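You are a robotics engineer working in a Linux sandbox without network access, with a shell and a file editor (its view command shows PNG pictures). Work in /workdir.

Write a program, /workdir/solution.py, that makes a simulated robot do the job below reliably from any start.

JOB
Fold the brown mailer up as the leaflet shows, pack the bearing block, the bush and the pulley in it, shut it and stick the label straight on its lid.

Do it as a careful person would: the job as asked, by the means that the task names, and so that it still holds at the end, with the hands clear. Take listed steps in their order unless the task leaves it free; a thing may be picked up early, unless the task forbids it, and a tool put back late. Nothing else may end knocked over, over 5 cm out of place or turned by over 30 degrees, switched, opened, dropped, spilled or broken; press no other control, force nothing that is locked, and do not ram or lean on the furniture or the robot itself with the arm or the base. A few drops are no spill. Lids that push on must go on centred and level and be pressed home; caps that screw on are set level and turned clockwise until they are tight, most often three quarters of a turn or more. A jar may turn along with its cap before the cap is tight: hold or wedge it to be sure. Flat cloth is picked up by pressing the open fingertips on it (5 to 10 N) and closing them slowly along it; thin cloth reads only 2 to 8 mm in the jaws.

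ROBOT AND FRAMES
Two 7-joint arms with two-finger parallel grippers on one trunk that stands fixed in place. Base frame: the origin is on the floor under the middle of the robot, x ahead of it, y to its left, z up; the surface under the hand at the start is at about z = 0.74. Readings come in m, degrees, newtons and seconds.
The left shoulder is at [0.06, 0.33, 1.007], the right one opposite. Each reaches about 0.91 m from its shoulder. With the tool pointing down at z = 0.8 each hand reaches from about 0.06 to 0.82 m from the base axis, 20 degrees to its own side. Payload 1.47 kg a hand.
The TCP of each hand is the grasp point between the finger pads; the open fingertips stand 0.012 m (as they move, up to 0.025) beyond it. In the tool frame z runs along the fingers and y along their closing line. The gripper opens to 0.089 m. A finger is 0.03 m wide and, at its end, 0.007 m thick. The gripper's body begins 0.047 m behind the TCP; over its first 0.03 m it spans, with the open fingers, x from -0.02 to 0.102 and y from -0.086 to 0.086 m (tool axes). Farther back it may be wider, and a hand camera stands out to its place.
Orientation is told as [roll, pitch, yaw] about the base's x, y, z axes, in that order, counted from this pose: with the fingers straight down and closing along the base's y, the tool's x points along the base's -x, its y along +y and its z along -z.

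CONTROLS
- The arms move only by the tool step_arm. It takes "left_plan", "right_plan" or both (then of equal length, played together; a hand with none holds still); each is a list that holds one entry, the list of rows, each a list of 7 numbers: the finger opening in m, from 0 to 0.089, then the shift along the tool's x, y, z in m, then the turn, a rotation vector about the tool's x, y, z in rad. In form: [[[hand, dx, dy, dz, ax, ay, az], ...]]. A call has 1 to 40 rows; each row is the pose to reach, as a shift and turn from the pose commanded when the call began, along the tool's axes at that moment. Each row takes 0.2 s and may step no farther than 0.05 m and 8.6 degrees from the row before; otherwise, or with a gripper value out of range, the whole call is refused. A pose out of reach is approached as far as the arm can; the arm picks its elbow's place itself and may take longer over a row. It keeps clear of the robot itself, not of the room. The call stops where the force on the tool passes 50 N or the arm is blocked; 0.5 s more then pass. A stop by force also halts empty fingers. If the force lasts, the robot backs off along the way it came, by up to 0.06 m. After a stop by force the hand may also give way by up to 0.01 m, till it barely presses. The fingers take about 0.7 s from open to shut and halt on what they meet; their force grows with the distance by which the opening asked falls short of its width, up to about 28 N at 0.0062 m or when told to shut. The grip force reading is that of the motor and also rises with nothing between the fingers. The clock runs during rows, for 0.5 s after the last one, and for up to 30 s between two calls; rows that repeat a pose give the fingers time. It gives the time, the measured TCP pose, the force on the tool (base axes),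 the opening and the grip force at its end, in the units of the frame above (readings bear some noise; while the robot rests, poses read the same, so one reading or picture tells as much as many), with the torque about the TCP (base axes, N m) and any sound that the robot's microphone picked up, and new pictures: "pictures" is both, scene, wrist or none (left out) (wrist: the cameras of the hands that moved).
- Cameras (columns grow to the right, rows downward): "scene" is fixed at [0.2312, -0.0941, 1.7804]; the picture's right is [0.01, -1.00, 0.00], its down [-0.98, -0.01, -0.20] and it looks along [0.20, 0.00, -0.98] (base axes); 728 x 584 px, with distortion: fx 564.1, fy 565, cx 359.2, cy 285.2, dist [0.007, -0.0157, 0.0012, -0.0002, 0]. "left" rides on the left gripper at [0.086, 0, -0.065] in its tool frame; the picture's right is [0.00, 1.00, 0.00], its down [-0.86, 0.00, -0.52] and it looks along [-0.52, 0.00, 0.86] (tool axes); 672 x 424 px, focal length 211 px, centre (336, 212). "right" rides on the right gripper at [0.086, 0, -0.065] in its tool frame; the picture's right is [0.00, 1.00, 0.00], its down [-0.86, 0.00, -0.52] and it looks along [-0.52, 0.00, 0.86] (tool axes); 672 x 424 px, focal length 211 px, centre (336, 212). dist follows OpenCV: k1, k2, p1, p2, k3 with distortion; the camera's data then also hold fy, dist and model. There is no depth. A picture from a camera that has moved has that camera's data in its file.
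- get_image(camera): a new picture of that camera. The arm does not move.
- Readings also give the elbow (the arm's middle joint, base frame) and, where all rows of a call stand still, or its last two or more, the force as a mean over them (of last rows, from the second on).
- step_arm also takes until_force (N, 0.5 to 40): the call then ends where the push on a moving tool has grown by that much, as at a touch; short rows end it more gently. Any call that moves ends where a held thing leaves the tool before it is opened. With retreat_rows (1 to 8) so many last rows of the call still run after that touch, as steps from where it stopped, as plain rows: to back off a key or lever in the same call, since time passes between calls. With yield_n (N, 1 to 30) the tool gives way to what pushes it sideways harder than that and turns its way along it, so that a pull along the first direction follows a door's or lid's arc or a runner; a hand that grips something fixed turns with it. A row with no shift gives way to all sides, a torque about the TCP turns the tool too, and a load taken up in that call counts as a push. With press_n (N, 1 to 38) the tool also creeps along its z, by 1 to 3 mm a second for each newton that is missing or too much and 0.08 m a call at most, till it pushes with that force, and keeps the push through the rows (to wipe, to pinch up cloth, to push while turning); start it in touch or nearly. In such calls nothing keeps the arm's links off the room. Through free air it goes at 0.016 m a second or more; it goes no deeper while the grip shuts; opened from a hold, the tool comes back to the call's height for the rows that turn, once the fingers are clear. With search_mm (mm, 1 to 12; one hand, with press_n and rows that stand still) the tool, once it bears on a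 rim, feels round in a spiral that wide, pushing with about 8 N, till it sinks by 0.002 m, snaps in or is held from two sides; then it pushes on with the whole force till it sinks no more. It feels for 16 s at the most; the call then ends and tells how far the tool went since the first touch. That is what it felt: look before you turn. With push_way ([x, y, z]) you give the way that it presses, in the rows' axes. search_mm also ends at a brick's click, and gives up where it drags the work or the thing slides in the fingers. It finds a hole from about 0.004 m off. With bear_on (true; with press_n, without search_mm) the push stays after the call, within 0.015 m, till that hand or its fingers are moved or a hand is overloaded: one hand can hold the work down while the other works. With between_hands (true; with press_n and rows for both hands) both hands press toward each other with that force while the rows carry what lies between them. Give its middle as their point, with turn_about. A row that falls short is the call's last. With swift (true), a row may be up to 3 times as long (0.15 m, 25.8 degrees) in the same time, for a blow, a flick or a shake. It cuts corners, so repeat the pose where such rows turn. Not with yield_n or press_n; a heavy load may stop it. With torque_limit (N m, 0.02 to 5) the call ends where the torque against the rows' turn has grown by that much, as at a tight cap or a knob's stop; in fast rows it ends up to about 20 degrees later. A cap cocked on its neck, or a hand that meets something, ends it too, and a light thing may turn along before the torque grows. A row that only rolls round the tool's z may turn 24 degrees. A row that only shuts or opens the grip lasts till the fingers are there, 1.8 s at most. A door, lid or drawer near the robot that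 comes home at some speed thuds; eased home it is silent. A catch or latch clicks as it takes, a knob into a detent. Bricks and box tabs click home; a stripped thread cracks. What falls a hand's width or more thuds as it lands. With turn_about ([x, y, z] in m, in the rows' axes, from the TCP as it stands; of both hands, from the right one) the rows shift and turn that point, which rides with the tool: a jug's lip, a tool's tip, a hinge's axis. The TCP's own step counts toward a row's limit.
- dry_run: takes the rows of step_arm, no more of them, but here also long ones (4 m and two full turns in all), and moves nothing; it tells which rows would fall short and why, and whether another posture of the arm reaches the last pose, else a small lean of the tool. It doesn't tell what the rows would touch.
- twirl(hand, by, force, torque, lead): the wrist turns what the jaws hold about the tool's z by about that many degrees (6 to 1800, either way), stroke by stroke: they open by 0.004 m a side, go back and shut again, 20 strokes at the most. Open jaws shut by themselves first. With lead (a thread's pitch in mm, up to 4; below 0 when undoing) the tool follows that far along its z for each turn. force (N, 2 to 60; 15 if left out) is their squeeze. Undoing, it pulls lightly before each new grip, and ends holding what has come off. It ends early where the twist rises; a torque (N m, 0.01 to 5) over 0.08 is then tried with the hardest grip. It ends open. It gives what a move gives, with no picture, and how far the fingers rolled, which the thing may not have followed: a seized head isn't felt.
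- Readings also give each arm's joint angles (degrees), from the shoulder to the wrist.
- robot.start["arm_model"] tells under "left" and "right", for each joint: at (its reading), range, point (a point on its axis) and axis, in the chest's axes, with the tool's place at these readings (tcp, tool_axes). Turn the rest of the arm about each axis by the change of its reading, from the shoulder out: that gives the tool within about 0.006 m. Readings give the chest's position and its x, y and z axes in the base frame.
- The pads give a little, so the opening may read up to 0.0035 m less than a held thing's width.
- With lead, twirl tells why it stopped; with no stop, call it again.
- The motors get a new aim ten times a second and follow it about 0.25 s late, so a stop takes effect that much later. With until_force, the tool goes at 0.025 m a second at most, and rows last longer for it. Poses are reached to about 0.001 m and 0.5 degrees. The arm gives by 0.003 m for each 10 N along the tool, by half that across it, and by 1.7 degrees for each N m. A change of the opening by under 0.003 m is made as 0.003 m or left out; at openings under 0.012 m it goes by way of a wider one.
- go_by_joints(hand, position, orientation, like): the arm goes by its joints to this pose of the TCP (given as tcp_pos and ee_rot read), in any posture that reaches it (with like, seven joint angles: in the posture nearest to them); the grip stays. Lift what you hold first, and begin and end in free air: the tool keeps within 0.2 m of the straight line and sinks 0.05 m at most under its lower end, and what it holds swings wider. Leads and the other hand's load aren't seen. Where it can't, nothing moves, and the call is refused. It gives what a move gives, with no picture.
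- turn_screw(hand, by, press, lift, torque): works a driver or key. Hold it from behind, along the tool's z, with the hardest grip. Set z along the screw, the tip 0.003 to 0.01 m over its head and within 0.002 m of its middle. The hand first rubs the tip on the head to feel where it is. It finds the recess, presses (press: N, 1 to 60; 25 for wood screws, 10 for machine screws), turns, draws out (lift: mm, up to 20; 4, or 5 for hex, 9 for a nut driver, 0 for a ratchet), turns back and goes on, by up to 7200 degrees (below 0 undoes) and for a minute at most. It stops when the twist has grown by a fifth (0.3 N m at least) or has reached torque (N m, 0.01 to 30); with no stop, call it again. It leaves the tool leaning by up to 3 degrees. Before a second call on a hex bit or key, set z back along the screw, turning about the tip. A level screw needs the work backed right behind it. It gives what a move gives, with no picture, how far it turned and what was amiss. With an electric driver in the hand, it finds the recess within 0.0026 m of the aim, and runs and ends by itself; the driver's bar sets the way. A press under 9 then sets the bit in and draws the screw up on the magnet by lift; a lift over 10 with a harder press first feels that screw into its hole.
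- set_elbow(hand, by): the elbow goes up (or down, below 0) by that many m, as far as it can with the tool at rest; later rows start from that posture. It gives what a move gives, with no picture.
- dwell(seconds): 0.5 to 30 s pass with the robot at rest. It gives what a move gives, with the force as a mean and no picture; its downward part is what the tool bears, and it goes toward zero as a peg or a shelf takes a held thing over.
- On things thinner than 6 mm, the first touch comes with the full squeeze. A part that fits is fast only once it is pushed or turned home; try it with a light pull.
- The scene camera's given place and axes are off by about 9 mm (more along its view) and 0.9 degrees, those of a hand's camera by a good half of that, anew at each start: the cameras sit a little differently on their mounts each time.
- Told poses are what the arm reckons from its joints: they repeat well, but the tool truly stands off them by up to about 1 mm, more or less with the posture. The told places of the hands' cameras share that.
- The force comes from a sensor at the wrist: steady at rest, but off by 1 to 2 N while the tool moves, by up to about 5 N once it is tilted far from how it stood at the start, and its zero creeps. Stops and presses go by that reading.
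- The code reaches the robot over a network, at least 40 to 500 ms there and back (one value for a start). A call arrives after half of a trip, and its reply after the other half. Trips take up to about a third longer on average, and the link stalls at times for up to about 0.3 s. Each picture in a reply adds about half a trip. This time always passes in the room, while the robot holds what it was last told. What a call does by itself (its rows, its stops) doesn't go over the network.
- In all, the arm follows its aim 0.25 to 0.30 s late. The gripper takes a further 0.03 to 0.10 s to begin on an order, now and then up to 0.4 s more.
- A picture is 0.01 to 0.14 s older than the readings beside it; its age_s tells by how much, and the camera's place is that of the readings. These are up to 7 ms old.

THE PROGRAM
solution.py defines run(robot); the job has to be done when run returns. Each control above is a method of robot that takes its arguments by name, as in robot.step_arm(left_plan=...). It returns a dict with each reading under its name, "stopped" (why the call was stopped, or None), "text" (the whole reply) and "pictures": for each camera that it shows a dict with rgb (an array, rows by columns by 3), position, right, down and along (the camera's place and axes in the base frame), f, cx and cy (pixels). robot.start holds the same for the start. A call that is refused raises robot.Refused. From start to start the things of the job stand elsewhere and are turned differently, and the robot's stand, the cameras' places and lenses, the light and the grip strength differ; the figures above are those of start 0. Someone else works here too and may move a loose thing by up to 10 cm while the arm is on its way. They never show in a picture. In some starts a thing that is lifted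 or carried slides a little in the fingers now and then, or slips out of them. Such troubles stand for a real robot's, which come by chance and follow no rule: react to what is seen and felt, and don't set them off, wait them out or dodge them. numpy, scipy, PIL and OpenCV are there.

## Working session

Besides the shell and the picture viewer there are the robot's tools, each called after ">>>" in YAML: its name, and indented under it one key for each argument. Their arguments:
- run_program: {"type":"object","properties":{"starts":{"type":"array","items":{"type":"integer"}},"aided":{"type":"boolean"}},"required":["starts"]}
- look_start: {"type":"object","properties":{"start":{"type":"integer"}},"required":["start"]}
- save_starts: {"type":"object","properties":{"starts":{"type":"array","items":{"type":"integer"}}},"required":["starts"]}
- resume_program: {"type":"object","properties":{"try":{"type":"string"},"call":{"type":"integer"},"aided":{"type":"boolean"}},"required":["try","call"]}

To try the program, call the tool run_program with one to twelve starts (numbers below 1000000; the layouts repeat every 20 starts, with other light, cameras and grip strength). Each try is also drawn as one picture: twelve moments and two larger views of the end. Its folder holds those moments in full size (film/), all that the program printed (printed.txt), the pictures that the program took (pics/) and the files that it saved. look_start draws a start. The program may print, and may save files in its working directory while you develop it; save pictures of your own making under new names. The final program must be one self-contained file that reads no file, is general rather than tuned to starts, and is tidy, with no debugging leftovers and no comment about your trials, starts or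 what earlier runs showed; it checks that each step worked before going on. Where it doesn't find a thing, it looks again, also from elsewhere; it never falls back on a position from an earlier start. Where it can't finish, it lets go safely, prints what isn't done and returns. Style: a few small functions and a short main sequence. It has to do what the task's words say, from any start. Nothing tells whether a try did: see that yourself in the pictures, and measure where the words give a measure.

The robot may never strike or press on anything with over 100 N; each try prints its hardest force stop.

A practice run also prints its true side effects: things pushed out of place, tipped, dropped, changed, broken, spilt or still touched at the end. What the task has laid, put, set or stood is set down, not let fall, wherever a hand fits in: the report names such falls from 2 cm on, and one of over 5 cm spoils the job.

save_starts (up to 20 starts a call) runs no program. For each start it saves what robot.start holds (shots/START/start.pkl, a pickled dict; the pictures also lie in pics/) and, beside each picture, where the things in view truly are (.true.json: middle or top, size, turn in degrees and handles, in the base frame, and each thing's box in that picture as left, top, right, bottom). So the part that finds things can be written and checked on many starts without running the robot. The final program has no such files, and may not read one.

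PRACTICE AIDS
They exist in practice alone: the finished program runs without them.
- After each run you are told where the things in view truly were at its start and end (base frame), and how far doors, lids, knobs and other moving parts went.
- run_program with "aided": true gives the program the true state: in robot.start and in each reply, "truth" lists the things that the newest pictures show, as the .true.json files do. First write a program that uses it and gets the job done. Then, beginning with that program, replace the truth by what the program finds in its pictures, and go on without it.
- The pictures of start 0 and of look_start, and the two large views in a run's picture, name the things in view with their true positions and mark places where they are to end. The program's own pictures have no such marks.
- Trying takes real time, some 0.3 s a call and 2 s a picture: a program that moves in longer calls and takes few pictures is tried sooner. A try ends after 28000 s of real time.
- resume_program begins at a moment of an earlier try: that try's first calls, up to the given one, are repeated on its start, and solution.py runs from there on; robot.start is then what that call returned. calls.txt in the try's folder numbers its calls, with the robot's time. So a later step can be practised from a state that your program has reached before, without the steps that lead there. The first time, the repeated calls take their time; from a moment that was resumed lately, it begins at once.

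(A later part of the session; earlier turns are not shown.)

```bash
cd /workdir; wc -l src/*.py dev/*.py; cat src/a_head.py src/b_motion.py
```

```text
    43 src/a_head.py
   226 src/b_motion.py
   279 src/c_see.py
   155 src/d_place.py
   233 src/e_fold.py
   101 src/f_pack.py
    85 src/g_lid.py
    80 src/h_label.py
    12 src/i_main.py
    25 dev/e1.py
    15 dev/e10.py
    34 dev/e2.py
    25 dev/e3.py
    19 dev/e4.py
    37 dev/e5.py
    26 dev/e5b.py
    18 dev/e6.py
    23 dev/e7.py
    39 dev/e8.py
    36 dev/e9.py
    17 dev/gripview.py
   134 dev/hook.py
    39 dev/kin.py
    71 dev/lib0.py
    56 dev/lid.py
    38 dev/m1.py
    16 dev/m2.py
    12 dev/m3.py
    16 dev/m4.py
    27 dev/pack.py
    12 dev/rectlib.py
    57 dev/side.py
    33 dev/trace.py
    29 dev/x1.py
    10 dev/x2.py
  2078 total
"""Fold a cardboard mailer, pack three parts in it, shut it and label it.

Lengths are in mm and angles in degrees. The mailer's frame has its origin on the table under the
middle of the base panel, x along the box and y toward the lid. A stance is seven numbers: the
place of the fingertips, the turn of the hand, its lean along x and y, and the finger opening.
"""
import re

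import cv2
import numpy as np
from scipy.optimize import least_squares
from scipy.spatial.transform import Rotation

TABLE = 740.0
REACH = 695.0  # of a wrist from its shoulder
OUTWARD, AHEAD, INWARD = 0.0, -90.0, -180.0  # where the hand's camera stands out
DOWN = np.diag([-1.0, 1.0, -1.0])


class Trouble(Exception):
    """A step did not work."""


def vec(*values):
    return np.array(values, float)


def heading(angle):
    return vec(np.cos(np.radians(angle)), np.sin(np.radians(angle)))


def rotation(axis, angle):
    return cv2.Rodrigues(np.radians(angle) * np.asarray(axis, float))[0]


def turned(xy, angle):
    return np.asarray(xy, float) @ rotation((0, 0, 1), angle)[:2, :2].T


def wrap(angle, period=360.0):
    return (angle + period / 2) % period - period / 2


# ---------------------------------------------------------------- moving the arms

def tip_length(opening):
    """How far the fingertips stand beyond the TCP."""
    return np.sqrt(55.0 ** 2 - (opening / 2 - 8.9) ** 2) - 29.77


def tool_pose(stance):
    """TCP and tool axes of a stance in the base frame."""
    axes = rotation((-stance[5], stance[4], 0), 1) @ rotation((0, 0, 1), stance[3]) @ DOWN
    return stance[:3] - axes[:, 2] * tip_length(stance[6]), axes


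def natural_joints(side, stance):
    """Joint angles of an unswung posture that comes near a stance."""
    tcp, axes = tool_pose(stance)
    wrist = tcp - 250 * axes[:, 2] - vec(60, -330 * side, 0)
    bearing = np.degrees(np.arctan2(wrist[1], wrist[0]))
    return [side * bearing, 0, 0, 115, 0, 65, np.clip(side * (bearing - stance[3]) - 180, -170, 170)]


def row_count(change, step):
    """How many rows a change of stance takes."""
    lean = np.hypot(*change[4:6])
    shift = np.linalg.norm(change[:3]) + 0.45 * lean + 0.3 * abs(change[6])
    only_rolls = np.abs(np.delete(change, 3)).max() < 1e-6
    return int(max(shift / step, np.hypot(change[3], lean) / (23 if only_rolls else 8.2)) - 1e-6) + 1


class Hand:
    def __init__(self, rig, name):
        self.rig, self.name = rig, name
        self.side = 1 if name == 'right' else -1
        self.shoulder = vec(60, -330 * self.side)
        turn = -self.side * (rig.reply[name + '_joint angles'][6] + 180)
        self.stance = vec(0, 0, 0, turn, 0, 0, np.clip(self.opening(), 0, 89))
        self.zero, self.mount, self.white = np.zeros(3), np.zeros(6), None
        self.resync()

    def measured(self):
        reply = self.rig.reply
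        axes = Rotation.from_euler('xyz', reply[self.name + '_ee_rot'], degrees=True).as_matrix() @ DOWN
        back = -axes[:, 2]
        lean = back[:2] / np.sinc(np.arccos(min(back[2], 1)) / np.pi) * 180 / np.pi
        flat = rotation((lean[1], -lean[0], 0), 1) @ axes @ DOWN
        turn = self.stance[3] + wrap(np.degrees(np.arctan2(flat[1, 0], flat[0, 0])) - self.stance[3])
        tip = 1000 * vec(*reply[self.name + '_tcp_pos']) - back * tip_length(self.stance[6])
        return np.r_[tip, turn, lean, self.stance[6]]

    def resync(self):
        self.stance = self.measured()

    def force(self):
        reply = self.rig.reply
        return vec(*reply.get(self.name + '_mean force', reply[self.name + '_force'])) - self.zero

    def opening(self):
        return 1000 * self.rig.reply[self.name + '_opening']

    def solids(self):
        """The corners of generous shapes round each finger and round the gripper's body."""
        tcp, axes = tool_pose(self.stance)
        pad, tip = self.opening() / 2, tip_length(self.opening())
        finger = vec(*[(x, y, z) for x in (-22, 22) for y, z in ((pad - 6, tip + 6), (pad + 14, tip + 6), (pad / 2 - 6, -55), (pad + 60, -55))])
        body = np.mgrid[-45:46:90, -55:56:110, -400:-39:360].reshape(3, -1).T
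        return tcp + vec(finger, finger * (1, -1, 1), body) @ axes.T

    def shifted(self, x=0, y=0, z=0, opening=None):
        stance = self.stance + vec(x, y, z, 0, 0, 0, 0)
        stance[6] = stance[6] if opening is None else opening
        return stance

    def rows(self, ways, step=45.0):
        """Rows along stances; a way is a stance, or a stance with the longest step toward it."""
        rows, last = [], self.stance
        for way in ways:
            goal, longest = way if isinstance(way, tuple) else (way, step)
            rows += list(np.linspace(last, goal, row_count(goal - last, longest) + 1)[1:])
            last = goal
        return rows

    def go(self, *ways, step=45.0, rest=0, **options):
        rows = self.rows(ways, step)
        return self.rig.play({self: rows + [(rows or [self.stance])[-1]] * rest}, **options)

    def jump(self, stance):
        """Go by the joints, which also brings the arm back to an unswung posture."""
        tcp, axes = tool_pose(np.r_[stance[:6], self.stance[6]])
        self.rig.reply = self.rig.robot.go_by_joints(
            hand=self.name, position=(tcp / 1000).tolist(),
            orientation=Rotation.from_matrix(axes @ DOWN).as_euler('xyz', degrees=True).tolist(),
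            like=[float(q) for q in natural_joints(self.side, stance)])
        self.stance = np.r_[stance[:6], self.stance[6]]

    def give(self, force):
        """How far the arm yields to a force on the fingertips."""
        reach = self.stance[:2] - self.shoulder
        axes = rotation((0, 0, 1), np.degrees(np.arctan2(reach[1], reach[0])))
        far = np.linalg.norm(reach) / 500
        return axes @ vec((0.68, 0, 0.36 * far), (0, 0.7 * far ** 2, 0), (0.36 * far, 0, 0.68 * far)) @ axes.T @ force

    def tare(self):
        self.zero = self.zero + self.force()

    def bear(self, force, within):
        """Lean on what the fingertips touch until it pushes back with this force."""
        touch = self.stance[:3]
        for _ in range(4):
            missing = force - self.force()
            if np.linalg.norm(missing) < within:
                return
            self.go(self.shifted(*-self.give(missing)), step=4, rest=2)
            if np.linalg.norm(self.measured()[:3] - touch) > 9:
                raise Trouble('the fingertips found no hold')

    def pushing(self, stance, down):
        """The stance to ask for so that the fingertips press down there with this force."""
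        return stance - np.r_[self.give(vec(0, 0, down)), 0, 0, 0, 0]

    def back_off(self):
        """Take the load off, let go and draw the fingers back along their length."""
        touch = np.r_[self.measured()[:3], self.stance[3:]]
        touch[6] = max(touch[6], 18 * (self.opening() > 1.5))
        back = -tool_pose(touch)[1][:, 2]
        way = np.clip((TABLE + 100 - touch[2]) / max(back[2], 0.1), 0, 110)
        self.go((touch, 10), touch + np.r_[way * back, 0, 0, 0, 0], step=30)

    def astray(self):
        """Whether the elbow has wandered far from its natural place, or the tool from its stance."""
        return abs(self.rig.reply[self.name + '_joint angles'][2]) > 50 or np.abs(self.measured() - self.stance).max() > 1.5


class Rig:
    def __init__(self, robot):
        self.robot, self.reply, self.clicks = robot, robot.start, 0
        self.hands = self.left, self.right = Hand(self, 'left'), Hand(self, 'right')

    def other(self, hand):
        return self.left if hand is self.right else self.right

    def together(self, *ways, **options):
        """Move both hands in step; a way is their stances, or these with the longest step toward them."""
        plans = {hand: [hand.stance] for hand in self.hands}
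        for way in ways + ways[-1:]:
            stances, step = way if isinstance(way, tuple) else (way, 45)
            count = max(row_count(stances[hand] - plans[hand][-1], step) for hand in self.hands)
            for hand, rows in plans.items():
                rows += list(np.linspace(rows[-1], stances[hand], count + 1)[1:])
        return self.play({hand: rows[1:] for hand, rows in plans.items()}, **options)

    def play(self, plans, **options):
        """Play rows for one hand or both. Tells whether the call ended at a touch."""
        length = max(len(rows) for rows in plans.values())
        plans = {hand: rows + (rows or [hand.stance])[-1:] * (length - len(rows)) for hand, rows in plans.items()}
        done = 0
        while done < length:
            call = {}
            for hand, rows in plans.items():
                tcp, axes = tool_pose(hand.stance)
                call[hand.name + '_plan'] = [[
                    [row[6] / 1000, *(axes.T @ (pose[0] - tcp) / 1000), *Rotation.from_matrix(axes.T @ pose[1]).as_rotvec()]
                    for row, pose in ((row, tool_pose(row)) for row in rows[done:done + 40])]]
            call = {key: np.array(plan).tolist() for key, plan in call.items()}
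            self.reply = self.robot.step_arm(**call, **options)
            self.clicks += ' '.join(re.findall('heard:.*', self.reply['text'])).count('click')
            stopped = self.reply['stopped'] or ''
            short = 'out of reach' in self.reply['text']
            found = re.search(r'row (\d+)', self.reply['text']) if stopped or short else None
            done = done + int(found.group(1)) if found else min(done + 40, length)
            for hand, rows in plans.items():
                hand.stance = rows[done - 1].copy()
                if stopped or short:
                    hand.resync()
            if short:
                raise Trouble('a pose is out of reach')
            if 'held thing left' in stopped:
                done -= 1
            elif stopped and 'until_force' in options and 'limit' not in stopped:
                return True
            elif stopped:
                raise Trouble('the arm was stopped: ' + stopped)
        return False


class Frame:
    """A place and a turn on the table. For a hand, x counts toward that hand's own side."""

    def __init__(self, *pose):
        self.pose = vec(*pose)

    @property
    def origin(self):
        return self.pose[:2]

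    @property
    def yaw(self):
        return self.pose[2]

    def local(self, xy):
        return turned(xy - self.origin, -self.yaw)

    def point(self, x, y, z=0.0):
        return np.r_[self.origin + turned((x, y), self.yaw), TABLE + z]

    def direction(self, hand, x, y):
        return np.r_[turned((-hand.side * x, y), self.yaw), 0]

    def stance(self, hand, x, y, z, turn, lean=(0, 0), opening=0):
        """The stance whose lowest fingertip corner is at height z; far out, the hand leans to get there."""
        stance = np.r_[self.point(-hand.side * x, y, z), wrap(self.yaw - 90) - hand.side * (270 + turn),
                       self.direction(hand, *lean)[:2], opening]
        reach = stance[:2] + 4.3 * stance[4:6] - hand.shoulder
        stance[4:6] -= reach * max(0.0, 1 - REACH / np.linalg.norm(reach)) / 4.3
        stance[2] += np.abs(tool_pose(stance)[1][2, :2]) @ (15, 7 + opening / 2)
        return stance

    def centred(self, hand, x, y, z, *rest):
        """The stance with the point between the fingertips at height z."""
        stance = self.stance(hand, x, y, z, *rest)
        stance[2] = TABLE + z
        return stance

    def padded(self, hand, x, z, opening, lean, finger):
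        """The stance with the tip of the outer (1) or inner (-1) finger's pad at x and z."""
        x, z = vec(x, z) - finger * opening / 2 * heading(-lean)
        return self.centred(hand, x, 0, z, AHEAD, (lean, 0), opening)
```

```bash
cd /workdir; cat src/c_see.py
```

```text
# ---------------------------------------------------------------- seeing

PLAN = np.mgrid[120:900:2.0, -720:780:2.0].transpose(1, 2, 0)  # the places that a plan of the table shows
MOUNT = vec(4, 4, 4, 0.5, 0.5, 0.5)  # how far a camera may sit from its told place and axes


def sample(image, pixels, outside=0.0):
    return cv2.remap(image.astype('f4'), pixels.astype('f4'), None, cv2.INTER_LINEAR, borderValue=outside)


class View:
    """A picture of a hand's camera, with its colours counted against that of the table."""

    def __init__(self, hand, picture):
        self.hand, self.focal, self.centre = hand, picture['f'], vec(picture['cx'], picture['cy'])
        self.position = 1000 * vec(*picture['position'])
        self.axes = vec(picture['right'], picture['down'], picture['along'])
        rgb = picture['rgb'].astype('f4')
        if hand.white is None:
            table = sample(rgb, self.pixels(np.insert(PLAN[140:290, 135:610], 2, TABLE, -1))).reshape(-1, 3)
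            hand.white = np.median(table[table[:, 2] >= np.percentile(table[:, 2], 60)], 0)
        self.light = rgb[..., 2] / hand.white[2]
        red, green, blue = np.log(cv2.GaussianBlur(rgb / hand.white, (0, 0), 0.8) + 0.03).transpose(2, 0, 1)
        warm, yellow = red - green, green - blue
        self.card = (warm > 0.03) & (warm < 0.35) & (warm + yellow > 0.2) & (yellow < 0.5)
        self.dark = (red < np.log(0.52)) & (green < np.log(0.6)) & ~self.card
        self.bare = (np.abs([warm, yellow, warm + yellow]).max(0) < 0.2) & ~self.dark
        self.colours = {'blue': (warm + yellow < -0.8) & (yellow < -0.3), 'red': warm > 0.7,
                        'brass': (yellow > 0.55) & (warm > 0.05) & (warm < 0.5)}
        self.clear = ~self.hidden()

    def hidden(self):
        """The pixels that the robot's own hands take up."""
        fingers = self.cover([finger for hand in self.hand.rig.hands for finger in hand.solids()[:2]])
        bodies = self.cover(self.hand.rig.other(self.hand).solids()[2:])
        bodies[int(1.75 * self.centre[1]):] = 1
        return (fingers & self.dark | bodies) > 0

    def pixels(self, points):
        local = ((points - self.position) @ self.axes.T - self.hand.mount[:3]) @ rotation(self.hand.mount[3:], 1)
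        return self.centre + self.focal * local[..., :2] / np.maximum(local[..., 2:], 20)

    def cover(self, solids):
        """The pixels that convex solids, given by their corners, take up."""
        mask = np.zeros(self.light.shape, 'u1')
        for corners in self.pixels(np.asarray(solids)):
            cv2.fillConvexPoly(mask, cv2.convexHull(np.rint(8 * corners).astype('i4')), 1, shift=3)
        return mask

    def outline(self, solids):
        """Points on the silhouette of solids, as weights of their corners, and its normals there."""
        corners = self.pixels(solids)
        ahead = (solids - self.position) @ self.axes[2] > 30
        weights, normals = [np.zeros((0, *ahead.shape))], [np.zeros((0, 2))]
        for index, points in enumerate(corners):
            hull = cv2.convexHull(points.astype('f4'), returnPoints=False).ravel()
            for a, b in zip(hull, np.roll(hull, -1)):
                along = points[b] - points[a]
                count = int(min(np.linalg.norm(along) / 5, 40) * ahead[index, [a, b]].all())
                if count:
                    weights.append(np.zeros((count, *ahead.shape)))
                    weights[-1][:, index, [a, b]] = np.linspace((1, 0), (0, 1), 2 * count + 1)[1::2]
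                    normals.append(np.tile(vec(along[1], -along[0]) / np.linalg.norm(along), (count, 1)))
        weights, normals = np.concatenate(weights).reshape(-1, ahead.size), np.concatenate(normals)
        if not len(normals):
            return weights, normals
        beside = (weights @ corners.reshape(-1, 2))[:, None] + normals[:, None] * vec(2, 5)[:, None]
        free = sample(self.cover(solids) | ~self.clear, beside, 1).max(1) < 0.5
        return weights[free], normals[free]

    def edges(self, thing, reach):
        """Match the silhouette of a thing with the edges that lie within so many pixels of it."""
        solids = thing.solids()
        weights, normals = self.outline(solids)
        points = weights @ self.pixels(solids).reshape(-1, 2)
        if not len(points):
            return weights, normals, points
        offsets = np.arange(-reach - 2.5, reach + 2.6, 0.5)
        across = points[:, None] + normals[:, None] * offsets[:, None]
        light, inside, outside = (sample(image, across) for image in thing.contrast(self))
        rise = cv2.GaussianBlur(light[:, 6:-4] - light[:, 4:-6], (5, 1), 1)
        rows, best = np.arange(len(rise)), np.argmax(rise * inside[:, :-10] * outside[:, 10:], 1)
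        before, peak, after = (rise[rows, np.clip(best + step, 0, rise.shape[1] - 1)] for step in (-1, 0, 1))
        found = (peak > 0.06) & (peak > np.maximum(before, after)) & (inside[rows, best] * outside[rows, best + 10] > 0.5)
        offset = offsets[best + 5] + 0.25 * (after - before) / np.maximum(2 * peak - before - after, 1e-6)
        return weights[found], normals[found], (points + normals * offset[:, None])[found]


def look(*hands):
    return [View(hand, hand.rig.robot.get_image(camera=hand.name)['pictures'][hand.name]) for hand in hands]


def fit_edges(thing, views, spread, hands=()):
    """Move a thing, and the cameras of these hands, till its silhouette lies on the pictures' edges.

    The spread tells how far each number of its pose may be off. Gives the share of each view's silhouette that fits.
    """
    states = [thing.pose] + [hand.mount for hand in hands]
    expected, spread = np.concatenate([thing.pose] + [0 * MOUNT] * len(hands)), np.concatenate([spread] + [MOUNT] * len(hands))
    free = spread > 0

    def misses(change):
        values = expected.copy()
        values[free] += change * spread[free]
        for state, part in zip(states, np.split(values, np.cumsum([len(state) for state in states]))):
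            state[:] = part
        solids = thing.solids()
        return [((weights @ view.pixels(solids).reshape(-1, 2) - targets) * normals).sum(1)
                for view, (weights, normals, targets) in zip(views, matches)]

    change = (np.concatenate(states) - expected)[free] / spread[free]
    for reach in (8, 6, 4, 2.5):
        matches = [view.edges(thing, reach) for view in views]
        change = least_squares(lambda c: np.concatenate([*misses(c), c]), change, loss='cauchy', f_scale=reach / 4, max_nfev=12).x
    return [(abs(miss) < 1).sum() / max(len(view.outline(thing.solids())[0]), 25) for view, miss in zip(views, misses(change))]


def plan_of(views, z, pick):
    """How many of the views show something at each place of the plan, as a share, at height z."""
    shown, seen = 0, 1e-3
    for view in views:
        pixels = view.pixels(np.insert(PLAN, 2, TABLE + z, -1))
        shown, seen = shown + sample(pick(view) & view.clear, pixels), seen + sample(view.clear, pixels)
    return shown / seen


def find_edge(views):
    """How far ahead the table begins."""
    table = plan_of(views, 0, lambda view: view.bare | view.card)[:200, 260:460]
    return PLAN[np.argmax(np.cumsum(0.4 - table.mean(1))), 0, 0]


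def find_part(views, name, z=8.0):
    """The frame of a part with y along its length, or None."""
    plan = plan_of(views, z, lambda view: view.colours[PARTS[name][0]]) > 0.4
    ground = plan_of(views, z, lambda view: view.bare | view.card)
    found = []
    for contour in cv2.findContours(plan.astype('u1'), cv2.RETR_EXTERNAL, cv2.CHAIN_APPROX_NONE)[0]:
        column, row = contour[:, 0].T
        middle, (width, length), angle = cv2.minAreaRect(PLAN[row, column].astype('f4'))
        around = ground[max(row.min() - 8, 0):row.max() + 8, max(column.min() - 8, 0):column.max() + 8]
        if 12 < min(width, length) and 24 < max(width, length) < 100 and around.mean() > 0.35:
            found.append((width * length, Frame(*middle, 90 + wrap(angle + 90 * (width > length) - 90, 180))))
    return max(found, key=lambda item: item[0])[1] if found else None


# ---------------------------------------------------------------- the mailer and the label

EAR = [(95, 57.5), (145, 57.5), (145, 99), (121, 113.5), (95, 113.5)]
PANELS = {  # what each hangs on, where its crease lies, and its corners where x > 0
    'base': (None, (0, 54), [(98.3, -54), (98.3, 54)]),
    'front wall': ('base', (0, -54), [(95, -54), (95, -117)]),
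    'back wall': ('base', (0, 54), [(95, 54), (95, 117)]),
    'lid': ('back wall', (0, 117), [(87, 117), (87, 221.5)]),
    'tuck': ('lid', (0, 221.5), [(82, 221.5), (82, 259), (76, 273), (62, 279)]),
    'front ear': ('front wall', (95, 0), [(x, -y) for x, y in EAR]),
    'back ear': ('back wall', (95, 0), EAR),
    'outer wall': ('base', (98.3, 0), [(98.3, -55), (161.4, -55), (161.4, 55), (98.3, 55)]),
    'ridge': ('outer wall', (161.4, 0), [(161.4, -55), (168.3, -55), (168.3, 55), (161.4, 55)]),
    'inner wall': ('ridge', (168.3, 0), [(168.3, -51), (229.5, -48), (229.5, 48), (168.3, 51)]),
    'wing': ('lid', (87, 0), [(87, 120), (105, 125), (120, 138), (133, 155), (140, 172), (140, 197), (87, 215)]),
}
FLAPS = [(name, side) for name, panel in PANELS.items() for side in ((1, -1) if panel[1][0] else (0,))]
BASE, FRONT, BACK, LID, TUCK = FLAPS[:5]


def slab(name, side):
    """The corners of a panel of the flat blank, counted from the middle of the card's thickness."""
    corners = vec(*PANELS[name][2])
    corners = corners * (-side, 1) if side else np.r_[corners, corners * (-1, 1)]
    return vec(*[(x, y, z) for x, y in np.resize(corners, (8, 2)) for z in (-1.5, 1.5)])


class Mailer(Frame):
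    """Its pose goes on with the angle of each flap; a flap is a panel's name and the side of the hand beside it."""
    slabs = [slab(*flap) for flap in FLAPS]

    def __init__(self, x, y, yaw):
        super().__init__(x, y, yaw, *[0] * len(FLAPS))
        self.loose = set()  # the flaps that are bent but not locked

    def __getitem__(self, flap):
        return self.pose[3 + FLAPS.index(flap)]

    def solids(self):
        placed = {(None, 0): (rotation((0, 0, 1), self.yaw), self.point(0, 0, 1.5))}
        for (name, side), angle in zip(FLAPS, self.pose[3:]):
            parent, (x, y), _ = PANELS[name]
            axes, origin = placed.get((parent, side)) or placed[parent, 0]
            crease = vec(-side * x, y, 0)
            fold = rotation((np.sign(y), side, 0), angle)
            placed[name, side] = axes @ fold, origin + axes @ (crease - fold @ crease)
        return vec(*[corners @ placed[flap][0].T + placed[flap][1] for flap, corners in zip(FLAPS, self.slabs)])

    def contrast(self, view):
        """What rises from inside the silhouette to outside, what shows inside and what outside."""
        return view.light, view.card | view.dark, view.bare

    def search(self, views, indices, choices):
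        """Take the values for these numbers of the pose at which it best covers the card in the views."""
        gains = [np.where(view.card, 1, np.where(view.dark, -0.1, -1)).astype('f4') * view.clear for view in views]
        expected = self.pose[indices]

        def gain(values):
            self.pose[indices] = values
            solids = self.solids()
            covers = [view.cover(solids) for view in views]
            covered = sum(cv2.mean(image, cover)[0] * cv2.countNonZero(cover) for image, cover in zip(gains, covers))
            return covered - 2 * np.abs(values - expected).sum()

        gain(max(choices, key=gain))

    def seek(self, views, span, turn):
        """Search so far round its present place, and then in ever finer steps."""
        for step in (48, 24, 12, 6, 3):
            shifts, turns = (step * np.arange(-count, count + 1) for count in (span // step, 4 * turn // step))
            self.search(views, [0, 1, 2], [self.pose[:3] + (x, y, a / 4) for x in shifts for y in shifts for a in turns])
            span, turn = step, step / 4

    def scan(self, views, flap):
        """Search for the angle of a flap. With a bent back crease, the blank may rock over onto its lid."""
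        angles = range(0, 125, 4)
        if flap == BACK:
            self.search(views, [3, 3 + FLAPS.index(BACK)], [vec(0, a) for a in angles] + [vec(-a, a) for a in angles[2:12]])
        else:
            self.search(views, [3 + FLAPS.index(flap)], [vec(a) for a in angles])

    def locate(self, views, worked=()):
        """Find it anew, with the angles of the flaps just worked on. Tells how far it has moved."""
        before = self.pose[:3].copy()
        for flap in worked:
            self.scan(views, flap)
        self.seek(views, 144, 36)
        for flap in worked:
            self.scan(views, flap)
        if max(fit_edges(self, views, vec(10, 10, 4, *[6 * (flap in self.loose) for flap in FLAPS]))) < 0.25:
            raise Trouble('the mailer is not clearly seen')
        return np.linalg.norm((self.pose[:3] - before) * (1, 1, 2))

    def bent(self, flaps, angle):
        """Note the angle at which flaps should now stand."""
        self.loose.update(flaps)
        self.pose[[3 + FLAPS.index(flap) for flap in flaps]] = angle

    def locked(self, flaps):
        self.bent(flaps, 90)
        self.loose.difference_update(flaps)


class Label(Frame):
    """The label lying level at a height, with y toward its foot."""

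    def __init__(self, x, y, yaw, z):
        super().__init__(x, y, yaw)
        self.z = z

    def solids(self):
        return vec([self.point(x, y, self.z) for x in (-45, 45) for y in (-33, 33)])

    def contrast(self, view):
        return -view.light, view.bare, view.card | view.dark


def find_label(views, edge):
    """The label on its feeder, known by the feeder's dark top behind it, or None."""
    dark = (plan_of(views, 75, lambda view: view.dark) * (PLAN[..., 0] > edge + 20))[:, :380].astype('f4')
    found = []
    for yaw in range(40, 141, 4):
        x, y = turned(np.mgrid[-150:151:2, -150:151:2].transpose(1, 2, 0), -yaw).transpose(2, 0, 1)
        label, top = (abs(x) < 45) & (abs(y) < 33), (abs(x) < 60) & (abs(y + 54) < 54)
        around = (abs(x) < 75) & (abs(y + 40) < 85) & ~top & ~label
        pattern = sum(weight * area / area.sum() for weight, area in ((1, top & ~label), (-0.6, label), (-0.6, around)))
        _, likeness, _, (column, row) = cv2.minMaxLoc(cv2.matchTemplate(dark, pattern.astype('f4'), cv2.TM_CCORR))
        found.append((likeness, *PLAN[row + 75, column + 75], yaw))
    likeness, *pose = max(found)
    label = Label(*pose, 75.5)
    return label if likeness > 0.5 and max(fit_edges(label, views, vec(9, 9, 5))) > 0.3 else None
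```

```bash
cd /workdir; cat src/d_place.py src/e_fold.py
```

```text
# ---------------------------------------------------------------- trying a step till it has worked

def above(x, y):
    """A frame square to the robot, as near to this place as both hands easily come."""
    return Frame(np.clip(x, 400, 550), np.clip(y, -100, 150), 90)


def hover(hand, box, turn=OUTWARD, z=170):
    return above(*box.origin).stance(hand, 200, -20, z, turn, opening=89)


def stand_back(rig, box, turn=OUTWARD):
    """Take both hands off the mailer, the one that bears least first, to where they see it."""
    for hand in sorted(rig.hands, key=lambda hand: hand.force()[2]):
        if hand.stance[2] < TABLE + 100:
            hand.back_off()
    rig.together({hand: np.r_[hover(hand, box, turn)[:6], hand.stance[6]] for hand in rig.hands},
                 {hand: hover(hand, box, turn) for hand in rig.hands})
    for hand in rig.hands:
        if hand.astray():
            hand.jump(hand.stance)
        hand.tare()


def inspect(rig, box, worked=()):
    """Stand back and find the mailer, from a second place if need be."""
    try:
        stand_back(rig, box)
        box.locate(look(*rig.hands), worked)
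    except Trouble:
        stand_back(rig, box, AHEAD)
        box.locate(look(*rig.hands), worked)


def insist(rig, box, what, work, flaps, done):
    """Do some work on these flaps and look at the outcome, until it is done."""
    for _ in range(5):
        try:
            work()
        except Trouble as trouble:
            print(f'{what}: {trouble}')
        inspect(rig, box, flaps)
        if done():
            return
    raise Trouble(f'could not {what}')


def confirm(hand, box, worked=()):
    """Make sure that the mailer still lies where it was seen."""
    if box.locate(look(hand), worked) > 7:
        raise Trouble('the mailer has moved')


# ---------------------------------------------------------------- finding the things

HUB = (0.0, 37.0)  # middle of the smallest circle round the blank


def survey(rig):
    """Find the blank, and true the hands' cameras on it."""
    views = [View(hand, rig.reply['pictures'][hand.name]) for hand in rig.hands]
    box = Mailer(500, 0, 0)
    box.seek(views, 200, 180)
    for height in (210, 260, 190):
        middle = above(*box.point(*HUB)[:2])
        for turn in (AHEAD, OUTWARD):
            rig.together({hand: middle.stance(hand, 150, 0, height, turn, opening=89) for hand in rig.hands})
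            views += look(*rig.hands)
        box.seek(views[-4:], 200, 180)
        if min(fit_edges(box, views, np.r_[20, 20, 5, box.pose[3:]], rig.hands)) > 0.6:
            return box, views
        views = []
    raise Trouble('could not find the mailer')


def scout(hand, what, find):
    """Look for a thing from several places over the hand's side of the table."""
    for x, y, turn in ((450, 330, AHEAD), (560, 250, AHEAD), (420, 430, INWARD), (480, 330, OUTWARD), (450, 220, INWARD)):
        hand.go(hand.shifted(z=TABLE + 260 - hand.stance[2]), Frame(x, 0, 90).stance(hand, y, 0, 260, turn, opening=89), rest=2)
        found = find(look(hand))
        if found:
            return found
    raise Trouble(f'could not find the {what}')


# ---------------------------------------------------------------- bringing the blank into place

def course(box, goal, pivot):
    """Small steps that take the blank to the pivot, turn it there and take it on to the goal."""
    turn = wrap(goal.yaw - box.yaw)
    marks = [np.r_[box.point(*HUB)[:2], 0]] + [np.r_[pivot, 0], np.r_[pivot, turn]] * int(abs(turn) > 8)
    marks.append(np.r_[goal.point(*HUB)[:2], turn])
    steps = [marks[0]]
    for start, end in zip(marks, marks[1:]):
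        steps += list(np.linspace(start, end, int(np.linalg.norm((end - start) * (1, 1, 3)) / 18) + 2)[1:])
    return [Mailer(*(step[:2] - turned(HUB, box.yaw + step[2])), box.yaw + step[2]) for step in steps]


def drag(rig, box, steps):
    """Press a hand on the farther side flap and slide the blank along its course, as far as the wrist allows."""
    def stance(step, z, force=0):
        grip = Frame(*step.point(x, 0)[:2], 90 + step.yaw - halfway)
        return hand.pushing(grip.stance(hand, 0, 0, z, AHEAD, opening=60), force)

    steps = [step for step in steps if abs(step.yaw - box.yaw) < 95]
    halfway = (box.yaw + steps[-1].yaw) / 2
    x = np.copysign(135, heading(halfway)[0])
    hand = rig.left if x * heading(halfway)[1] > 0 else rig.right
    other = rig.other(hand)
    other.go(above(*box.origin).stance(other, 370, 0, 230, OUTWARD, opening=89))
    hand.go(stance(box, 150), rest=2)
    confirm(hand, box)
    hand.go(stance(box, 12), (stance(box, 3, 8), 5), *[(stance(step, 3, 8), 10) for step in steps], rest=1)
    box.pose[:3] = steps[-1].pose[:3]


def make_room(rig, parts, steps, views):
    """Set aside the parts that lie in the way of the blank or of the hands round it."""
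    taken = [step.solids()[..., :2].reshape(-1, 2) for step in steps]
    taken.append([steps[-1].point(270, y)[:2] for y in (-170, 140)])
    hull = cv2.convexHull(np.concatenate(taken).astype('f4'))
    bare = cv2.erode((plan_of(views, 0, lambda view: view.bare) > 0.5).astype('u1'), np.ones((55, 55)))
    spots = [spot for spot in PLAN[::5, ::5][bare[::5, ::5] > 0] if spot[0] < 640 and spot[1] > steps[-1].origin[1]
             and cv2.pointPolygonTest(hull, tuple(spot), True) < -70]
    for name, part in parts.items():
        if cv2.pointPolygonTest(hull, tuple(part.origin), True) > -55:
            free = [spot for spot in spots if all(np.linalg.norm(spot - other.origin) > 105 for other in parts.values())]
            if not free:
                raise Trouble(f'there is no room for the {name}')
            spot = Frame(*min(free, key=lambda spot: np.linalg.norm(spot - part.origin)), 90)
            set_aside(rig.left, parts, name, spot)


def prepare(rig):
    """Find everything and bring the blank before the robot, lid toward it, with room to work."""
    box, views = survey(rig)
    edge = find_edge(views[-2:])
    label = find_label(views, edge) or scout(rig.right, 'label', lambda views: find_label(views, edge))
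    parts = {name: find_part(views, name) or scout(rig.left, name, lambda views: find_part(views, name)) for name in PARTS}
    feeder_side = max(label.point(x, y)[1] for x in (-60, 60) for y in (33, -110))
    goal = Frame(max(470, edge + 125), max(feeder_side + 320, -10), 90)
    pivot = vec(min(edge + 205, goal.point(*HUB)[0]), goal.origin[1])

    def slide():
        steps = course(box, goal, pivot)
        make_room(rig, parts, steps, views)
        drag(rig, box, steps)

    def placed():
        return np.abs(goal.local(box.origin)).max() < 20 and abs(wrap(box.yaw - goal.yaw)) < 7

    insist(rig, box, 'slide the blank into place', slide, [], placed)
    return box, parts, label, edge


# ---------------------------------------------------------------- standing the front and back walls and their ears

def hold(hand, box, x, y, turn, lean, opening, force, brace=(0, 0), worked=()):
    """Press the card down at a place, braced against the other hand's push."""
    hand.go(*[box.stance(hand, x, y, z, turn, lean, opening) for z in (110, 14)], rest=2)
    hand.tare()
    hand.go(box.stance(hand, x, y, 2.5, turn, lean, opening), step=6)
    hand.bear(box.direction(hand, *brace) + vec(0, 0, force), 4)
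    confirm(hand.rig.other(hand), box, worked)


def lever(hand, box, stance, outward, force, angle, follow=1.0, step=49):
    """Lift a flap by the friction of the fingertips on its edge; stance(lift, out, up) follows that edge."""
    def push(lift):
        return force * (heading(lift)[0] * box.direction(hand, *outward) + vec(0, 0, heading(lift)[1]))

    hand.go(stance(0, 7, 90), stance(0, 7, 10), rest=2)
    hand.tare()
    hand.go((stance(0, 7, 0), 6), (stance(0, 0, 0), 2.5))
    hand.bear(push(0) + vec(0, 0, 1.8), 0.12 * force + 0.4)
    offset = hand.stance[:3] - stance(0, 0, 0)[:3] + hand.give(push(0))
    hand.go(*[stance(lift, 0, 0) + np.r_[offset - hand.give(push(follow * lift)), 0, 0, 0, 0]
              for lift in np.linspace(0, angle, int(angle / 10.5) + 2)[1:]], step=step)
    hand.go(stance(angle, 4, 4), stance(angle, 18, 10))


def pry(hand, box, crease, force, angle):
    """Lift the front edge of the blank about a crease, so that the crease keeps a first bend."""
    def stance(lift, out, up):
        reach, z = (117 + crease) * heading(lift)
        return box.stance(hand, 32, crease - reach - 7 - out, z + up - 0.7, OUTWARD)

    hand.go(box.stance(hand, 120, -130, 130, OUTWARD))
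    lever(hand, box, stance, (0, -1), force, angle)
    hand.go(box.stance(hand, 150, -110, 190, OUTWARD), hover(hand, box), rest=2)


def swing(length, angle):
    """Fingertip place (outward from the crease, height) that holds a wall at an angle."""
    cos, sin = heading(angle)
    if angle <= 90:
        return length * cos + 1.5 * sin + 13, max(2.0, length * sin - np.interp(angle, (45, 80), (30, 15)))
    proud = 1.5 + max(0.0, 6 * sin + 9 * cos)
    return (length - 15) * cos + proud * sin + 7, 1.5 + (length - 15) * sin - proud * cos


def sweep(hand, box, way, x, length, start, end, lean):
    """Swing the front (way -1) or back wall (way 1) up and far over, and let it come back."""
    def stance(angle, out=0.0, up=0.0):
        reach, z = swing(length, angle)
        return box.stance(hand, x, way * (54 + reach + out), z + up, OUTWARD, lean)

    back = 0.6 * (end - 15) - 5
    hand.go(box.stance(hand, 210, way * (54 + swing(length, start)[0]), 150, OUTWARD),
            stance(start, 15, 70), stance(start, 15, 12), (stance(start, 8), 10),
            *[(stance(angle), 30) for angle in np.linspace(start, end, int((end - start) / 10) + 2)], rest=2)
    hand.go(*[stance(angle) for angle in np.linspace(end, back, int((end - back) / 12) + 2)[1:]],
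            stance(back, 15), stance(back, 15, 40), box.stance(hand, 220, way * 90, 170, OUTWARD), step=35)


def fold_ear(hand, box, way):
    """Swing the ear of the front (way -1) or back wall (way 1) in, on the hand's own side."""
    def stance(angle, out=0.0, aside=0.0, up=0.0):
        cos, sin = heading(angle)
        y = 62 - 36 * sin + 8 * np.clip(2 * cos, -1, 1) + out
        return box.stance(hand, 109 + 36 * cos + aside, way * y, 9 + 3 * sin + up, OUTWARD, (30, 0))

    hand.go(stance(0, 0, 55, 100), stance(0, 28, 15, 75), stance(0, 28, 15, 10), stance(0, 28),
            *[stance(angle) for angle in np.linspace(0, 150, 8)], step=25, rest=2)
    hand.go(stance(110), stance(80), stance(80, 0, 70, 50), step=30)


def stand_walls(rig, box):
    worker, holder = rig.left, rig.right

    def stand_front():
        if box[BACK] < 8:
            hold(holder, box, -15, 90, OUTWARD, (8, 6), 16, 30, (0, 3))
            pry(worker, box, 54, 8, 72)
            box.bent([BACK], 20)
            holder.back_off()
        hold(holder, box, -8, 30, OUTWARD, (8, 5), 10, 35, (0, 7), [BACK])
        if box[BACK] < 8:
            raise Trouble('the back wall kept no bend')
        if box[FRONT] < 15:
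            pry(worker, box, -54, 15, 68)
            box.bent([FRONT], 25)
            confirm(worker, box, [FRONT])
        if box[FRONT] >= 15:
            sweep(worker, box, -1, 72, 63, 20, 145, (12, 0))
            box.bent([FRONT], 66)

    def stand_back_wall():
        hold(holder, box, 185, 0, OUTWARD, (8, 0), 40, 25, worked=[BACK])
        sweep(worker, box, 1, 110, 158, 16, 150, (10, 0))
        box.bent([BACK], 66)

    insist(rig, box, 'stand the front wall', stand_front, [BACK, FRONT], lambda: box[FRONT] >= 52)
    insist(rig, box, 'stand the back wall', stand_back_wall, [BACK], lambda: box[BACK] >= 52)


def fold_ears(rig, box, hand):
    ears = {-1: ('front ear', hand.side), 1: ('back ear', hand.side)}

    def work():
        hold(rig.other(hand), box, 35, 0, AHEAD, (8, 0), 20, 30)
        for way, ear in ears.items():
            fold_ear(hand, box, way)
            box.bent([ear], 76)

    insist(rig, box, 'fold the ears in', work, ears.values(), lambda: min(box[ear] for ear in ears.values()) >= 50)


# ---------------------------------------------------------------- rolling the side walls in

def press_ear(hand, box, way):
    """Fold an ear right round to its upright wall, so that it stays off the side flap."""
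    def stance(x, y, z=26):
        return box.stance(hand, x, way * y, z, AHEAD, (0, -25 * (way > 0)))

    hand.go(stance(150, 15, 100), stance(150, 20), *[(stance(x, y), 15) for x, y in ((90, 20), (70, 23), (66, 29))], rest=2)
    hand.go(stance(70, 20), stance(70, 15, 100), step=20)


def lift_flap(hand, box):
    """Bend the end of the side flap up, so that a finger fits under it."""
    def stance(lift, out, up):
        reach, z = 64.3 * heading(lift)
        return box.padded(hand, 166 + reach + out, z + up + 0.6, 24, 10, 1)

    hand.go(box.stance(hand, 240, 0, 120, AHEAD, opening=24))
    lever(hand, box, stance, (1, 0), 8, 54, 0.6, 12)
    hand.go(stance(0, 30, 60))


def roll_side(hand, box):
    """Raise the side flap from below, roll its end over the ears and take it between the fingers."""
    def outer(x, z, opening=36, lean=20):
        return box.padded(hand, x, z, opening, lean, 1)

    def rising(angle, radius=109):
        return outer(*(vec(98.3, 1.5) + radius * heading(angle)))

    def over(angle, opening, lean):
        return outer(*(vec(96.5, 71.3) + 47 * heading(angle)), opening, lean)

    def inner(x, z, lean=0):
        return box.padded(hand, x, z, 102.5 - x, lean, -1)

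    hand.go(outer(240, 70), outer(236, 6), rest=1)
    hand.go((rising(2, 125), 5), *[(rising(angle, radius), 10) for angle, radius in ((10, 121), (20, 117), (30, 113), (45, 109))],
            *[(rising(angle), 14) for angle in (55, 65, 75, 85, 95, 108)], rest=2)
    hand.go(over(150, 36, 25), over(175, 36, 30), over(175, 0, 30), outer(52, 76, 0, 0),
            inner(51, 77, -3), inner(50, 55), inner(60, 37), step=10, rest=2)


def draw_walls(hand, box):
    """Pull the front and back walls upright by their ears on the hand's own side."""
    def stance(x, z, opening, force=0):
        return hand.pushing(box.stance(hand, x, 0, z, OUTWARD, (0, 0), opening), force)

    hand.back_off()
    hand.go(box.stance(hand, 150, 0, 130, AHEAD, opening=20), box.stance(hand, 150, 0, 130, OUTWARD, opening=66),
            stance(103, 110, 66), stance(103, 72, 66), rest=1)
    hand.go(stance(103, 63, 66), stance(103, 56, 66, 8), step=5, rest=2)
    hand.go(stance(102, 53, 48, 10), stance(100, 49, 30, 13), stance(98, 46, 16, 18), step=3, rest=2)


def astride(hand, box, inner, outer, z, force=0, y=18):
    """The stance with a finger on either side of a side wall, leaning away from the lid."""
    return hand.pushing(box.stance(hand, (inner + outer) / 2, y, z, AHEAD, (0, -32), outer - inner), force)


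def seat_side(hand, box):
    """Press the top of the side wall flat, and its inner wall home until the tabs click."""
    def work(*ways):
        hand.go(*[astride(hand, box, *way) for way in ways], step=6, rest=2)

    hand.rig.clicks = 0
    work((64, 101, 30, 0, 12), (70, 101, 19), (78, 101, 18))
    for _ in range(3):
        work((78, 101, 13, 15), (68, 105, 10, 22), (66, 105, 9, 25))
        work((67, 103, 14), (72, 101, 18), (82, 101, 17), (92, 98.5, 15))
        if hand.opening() < 8:
            raise Trouble('the side wall is not between the fingers')
        work((92, 98.5, 9, 24))
        work((89.5, 101, 8, 24))
        if hand.rig.clicks:
            return
        work((84, 101, 18))
    raise Trouble('the tabs did not click')


def hold_wall(hand, box):
    """Hold the mailer down by its finished side wall."""
    hand.go(box.stance(hand, 150, -10, 130, AHEAD, opening=45),
            *[astride(hand, box, *way) for way in ((70, 115, 90), (78, 108, 24), (92, 98.5, 20))], rest=1)
    hand.go(astride(hand, box, 92, 98.5, 8, 12), step=6, rest=2)
    confirm(hand.rig.other(hand), box)


def close_side(rig, box, hand, first):
    holder = rig.other(hand)
    outer, ridge, inner = flaps = [(name, hand.side) for name in ('outer wall', 'ridge', 'inner wall')]

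    def work():
        if first:
            hold(holder, box, 35, 0, AHEAD, (8, 0), 20, 30)
        else:
            hold_wall(holder, box)
            for way in (1, -1):
                press_ear(hand, box, way)
        if box[outer] + box[ridge] + box[inner] < 25:
            lift_flap(hand, box)
        box.bent(flaps, 50)
        roll_side(hand, box)
        if first:
            draw_walls(holder, box)
        seat_side(hand, box)
        box.bent(flaps + [FRONT, BACK, ('front ear', hand.side), ('back ear', hand.side)], 90)

    insist(rig, box, 'lock a side wall', work, flaps, lambda: rig.clicks and box[outer] > 82)
    box.locked(flaps + [('front ear', hand.side), ('back ear', hand.side)] + [FRONT, BACK] * (not first))


def fold(rig, box):
    stand_walls(rig, box)
    for hand in rig.hands:
        fold_ears(rig, box, hand)
    close_side(rig, box, rig.left, first=True)
    close_side(rig, box, rig.right, first=False)
```

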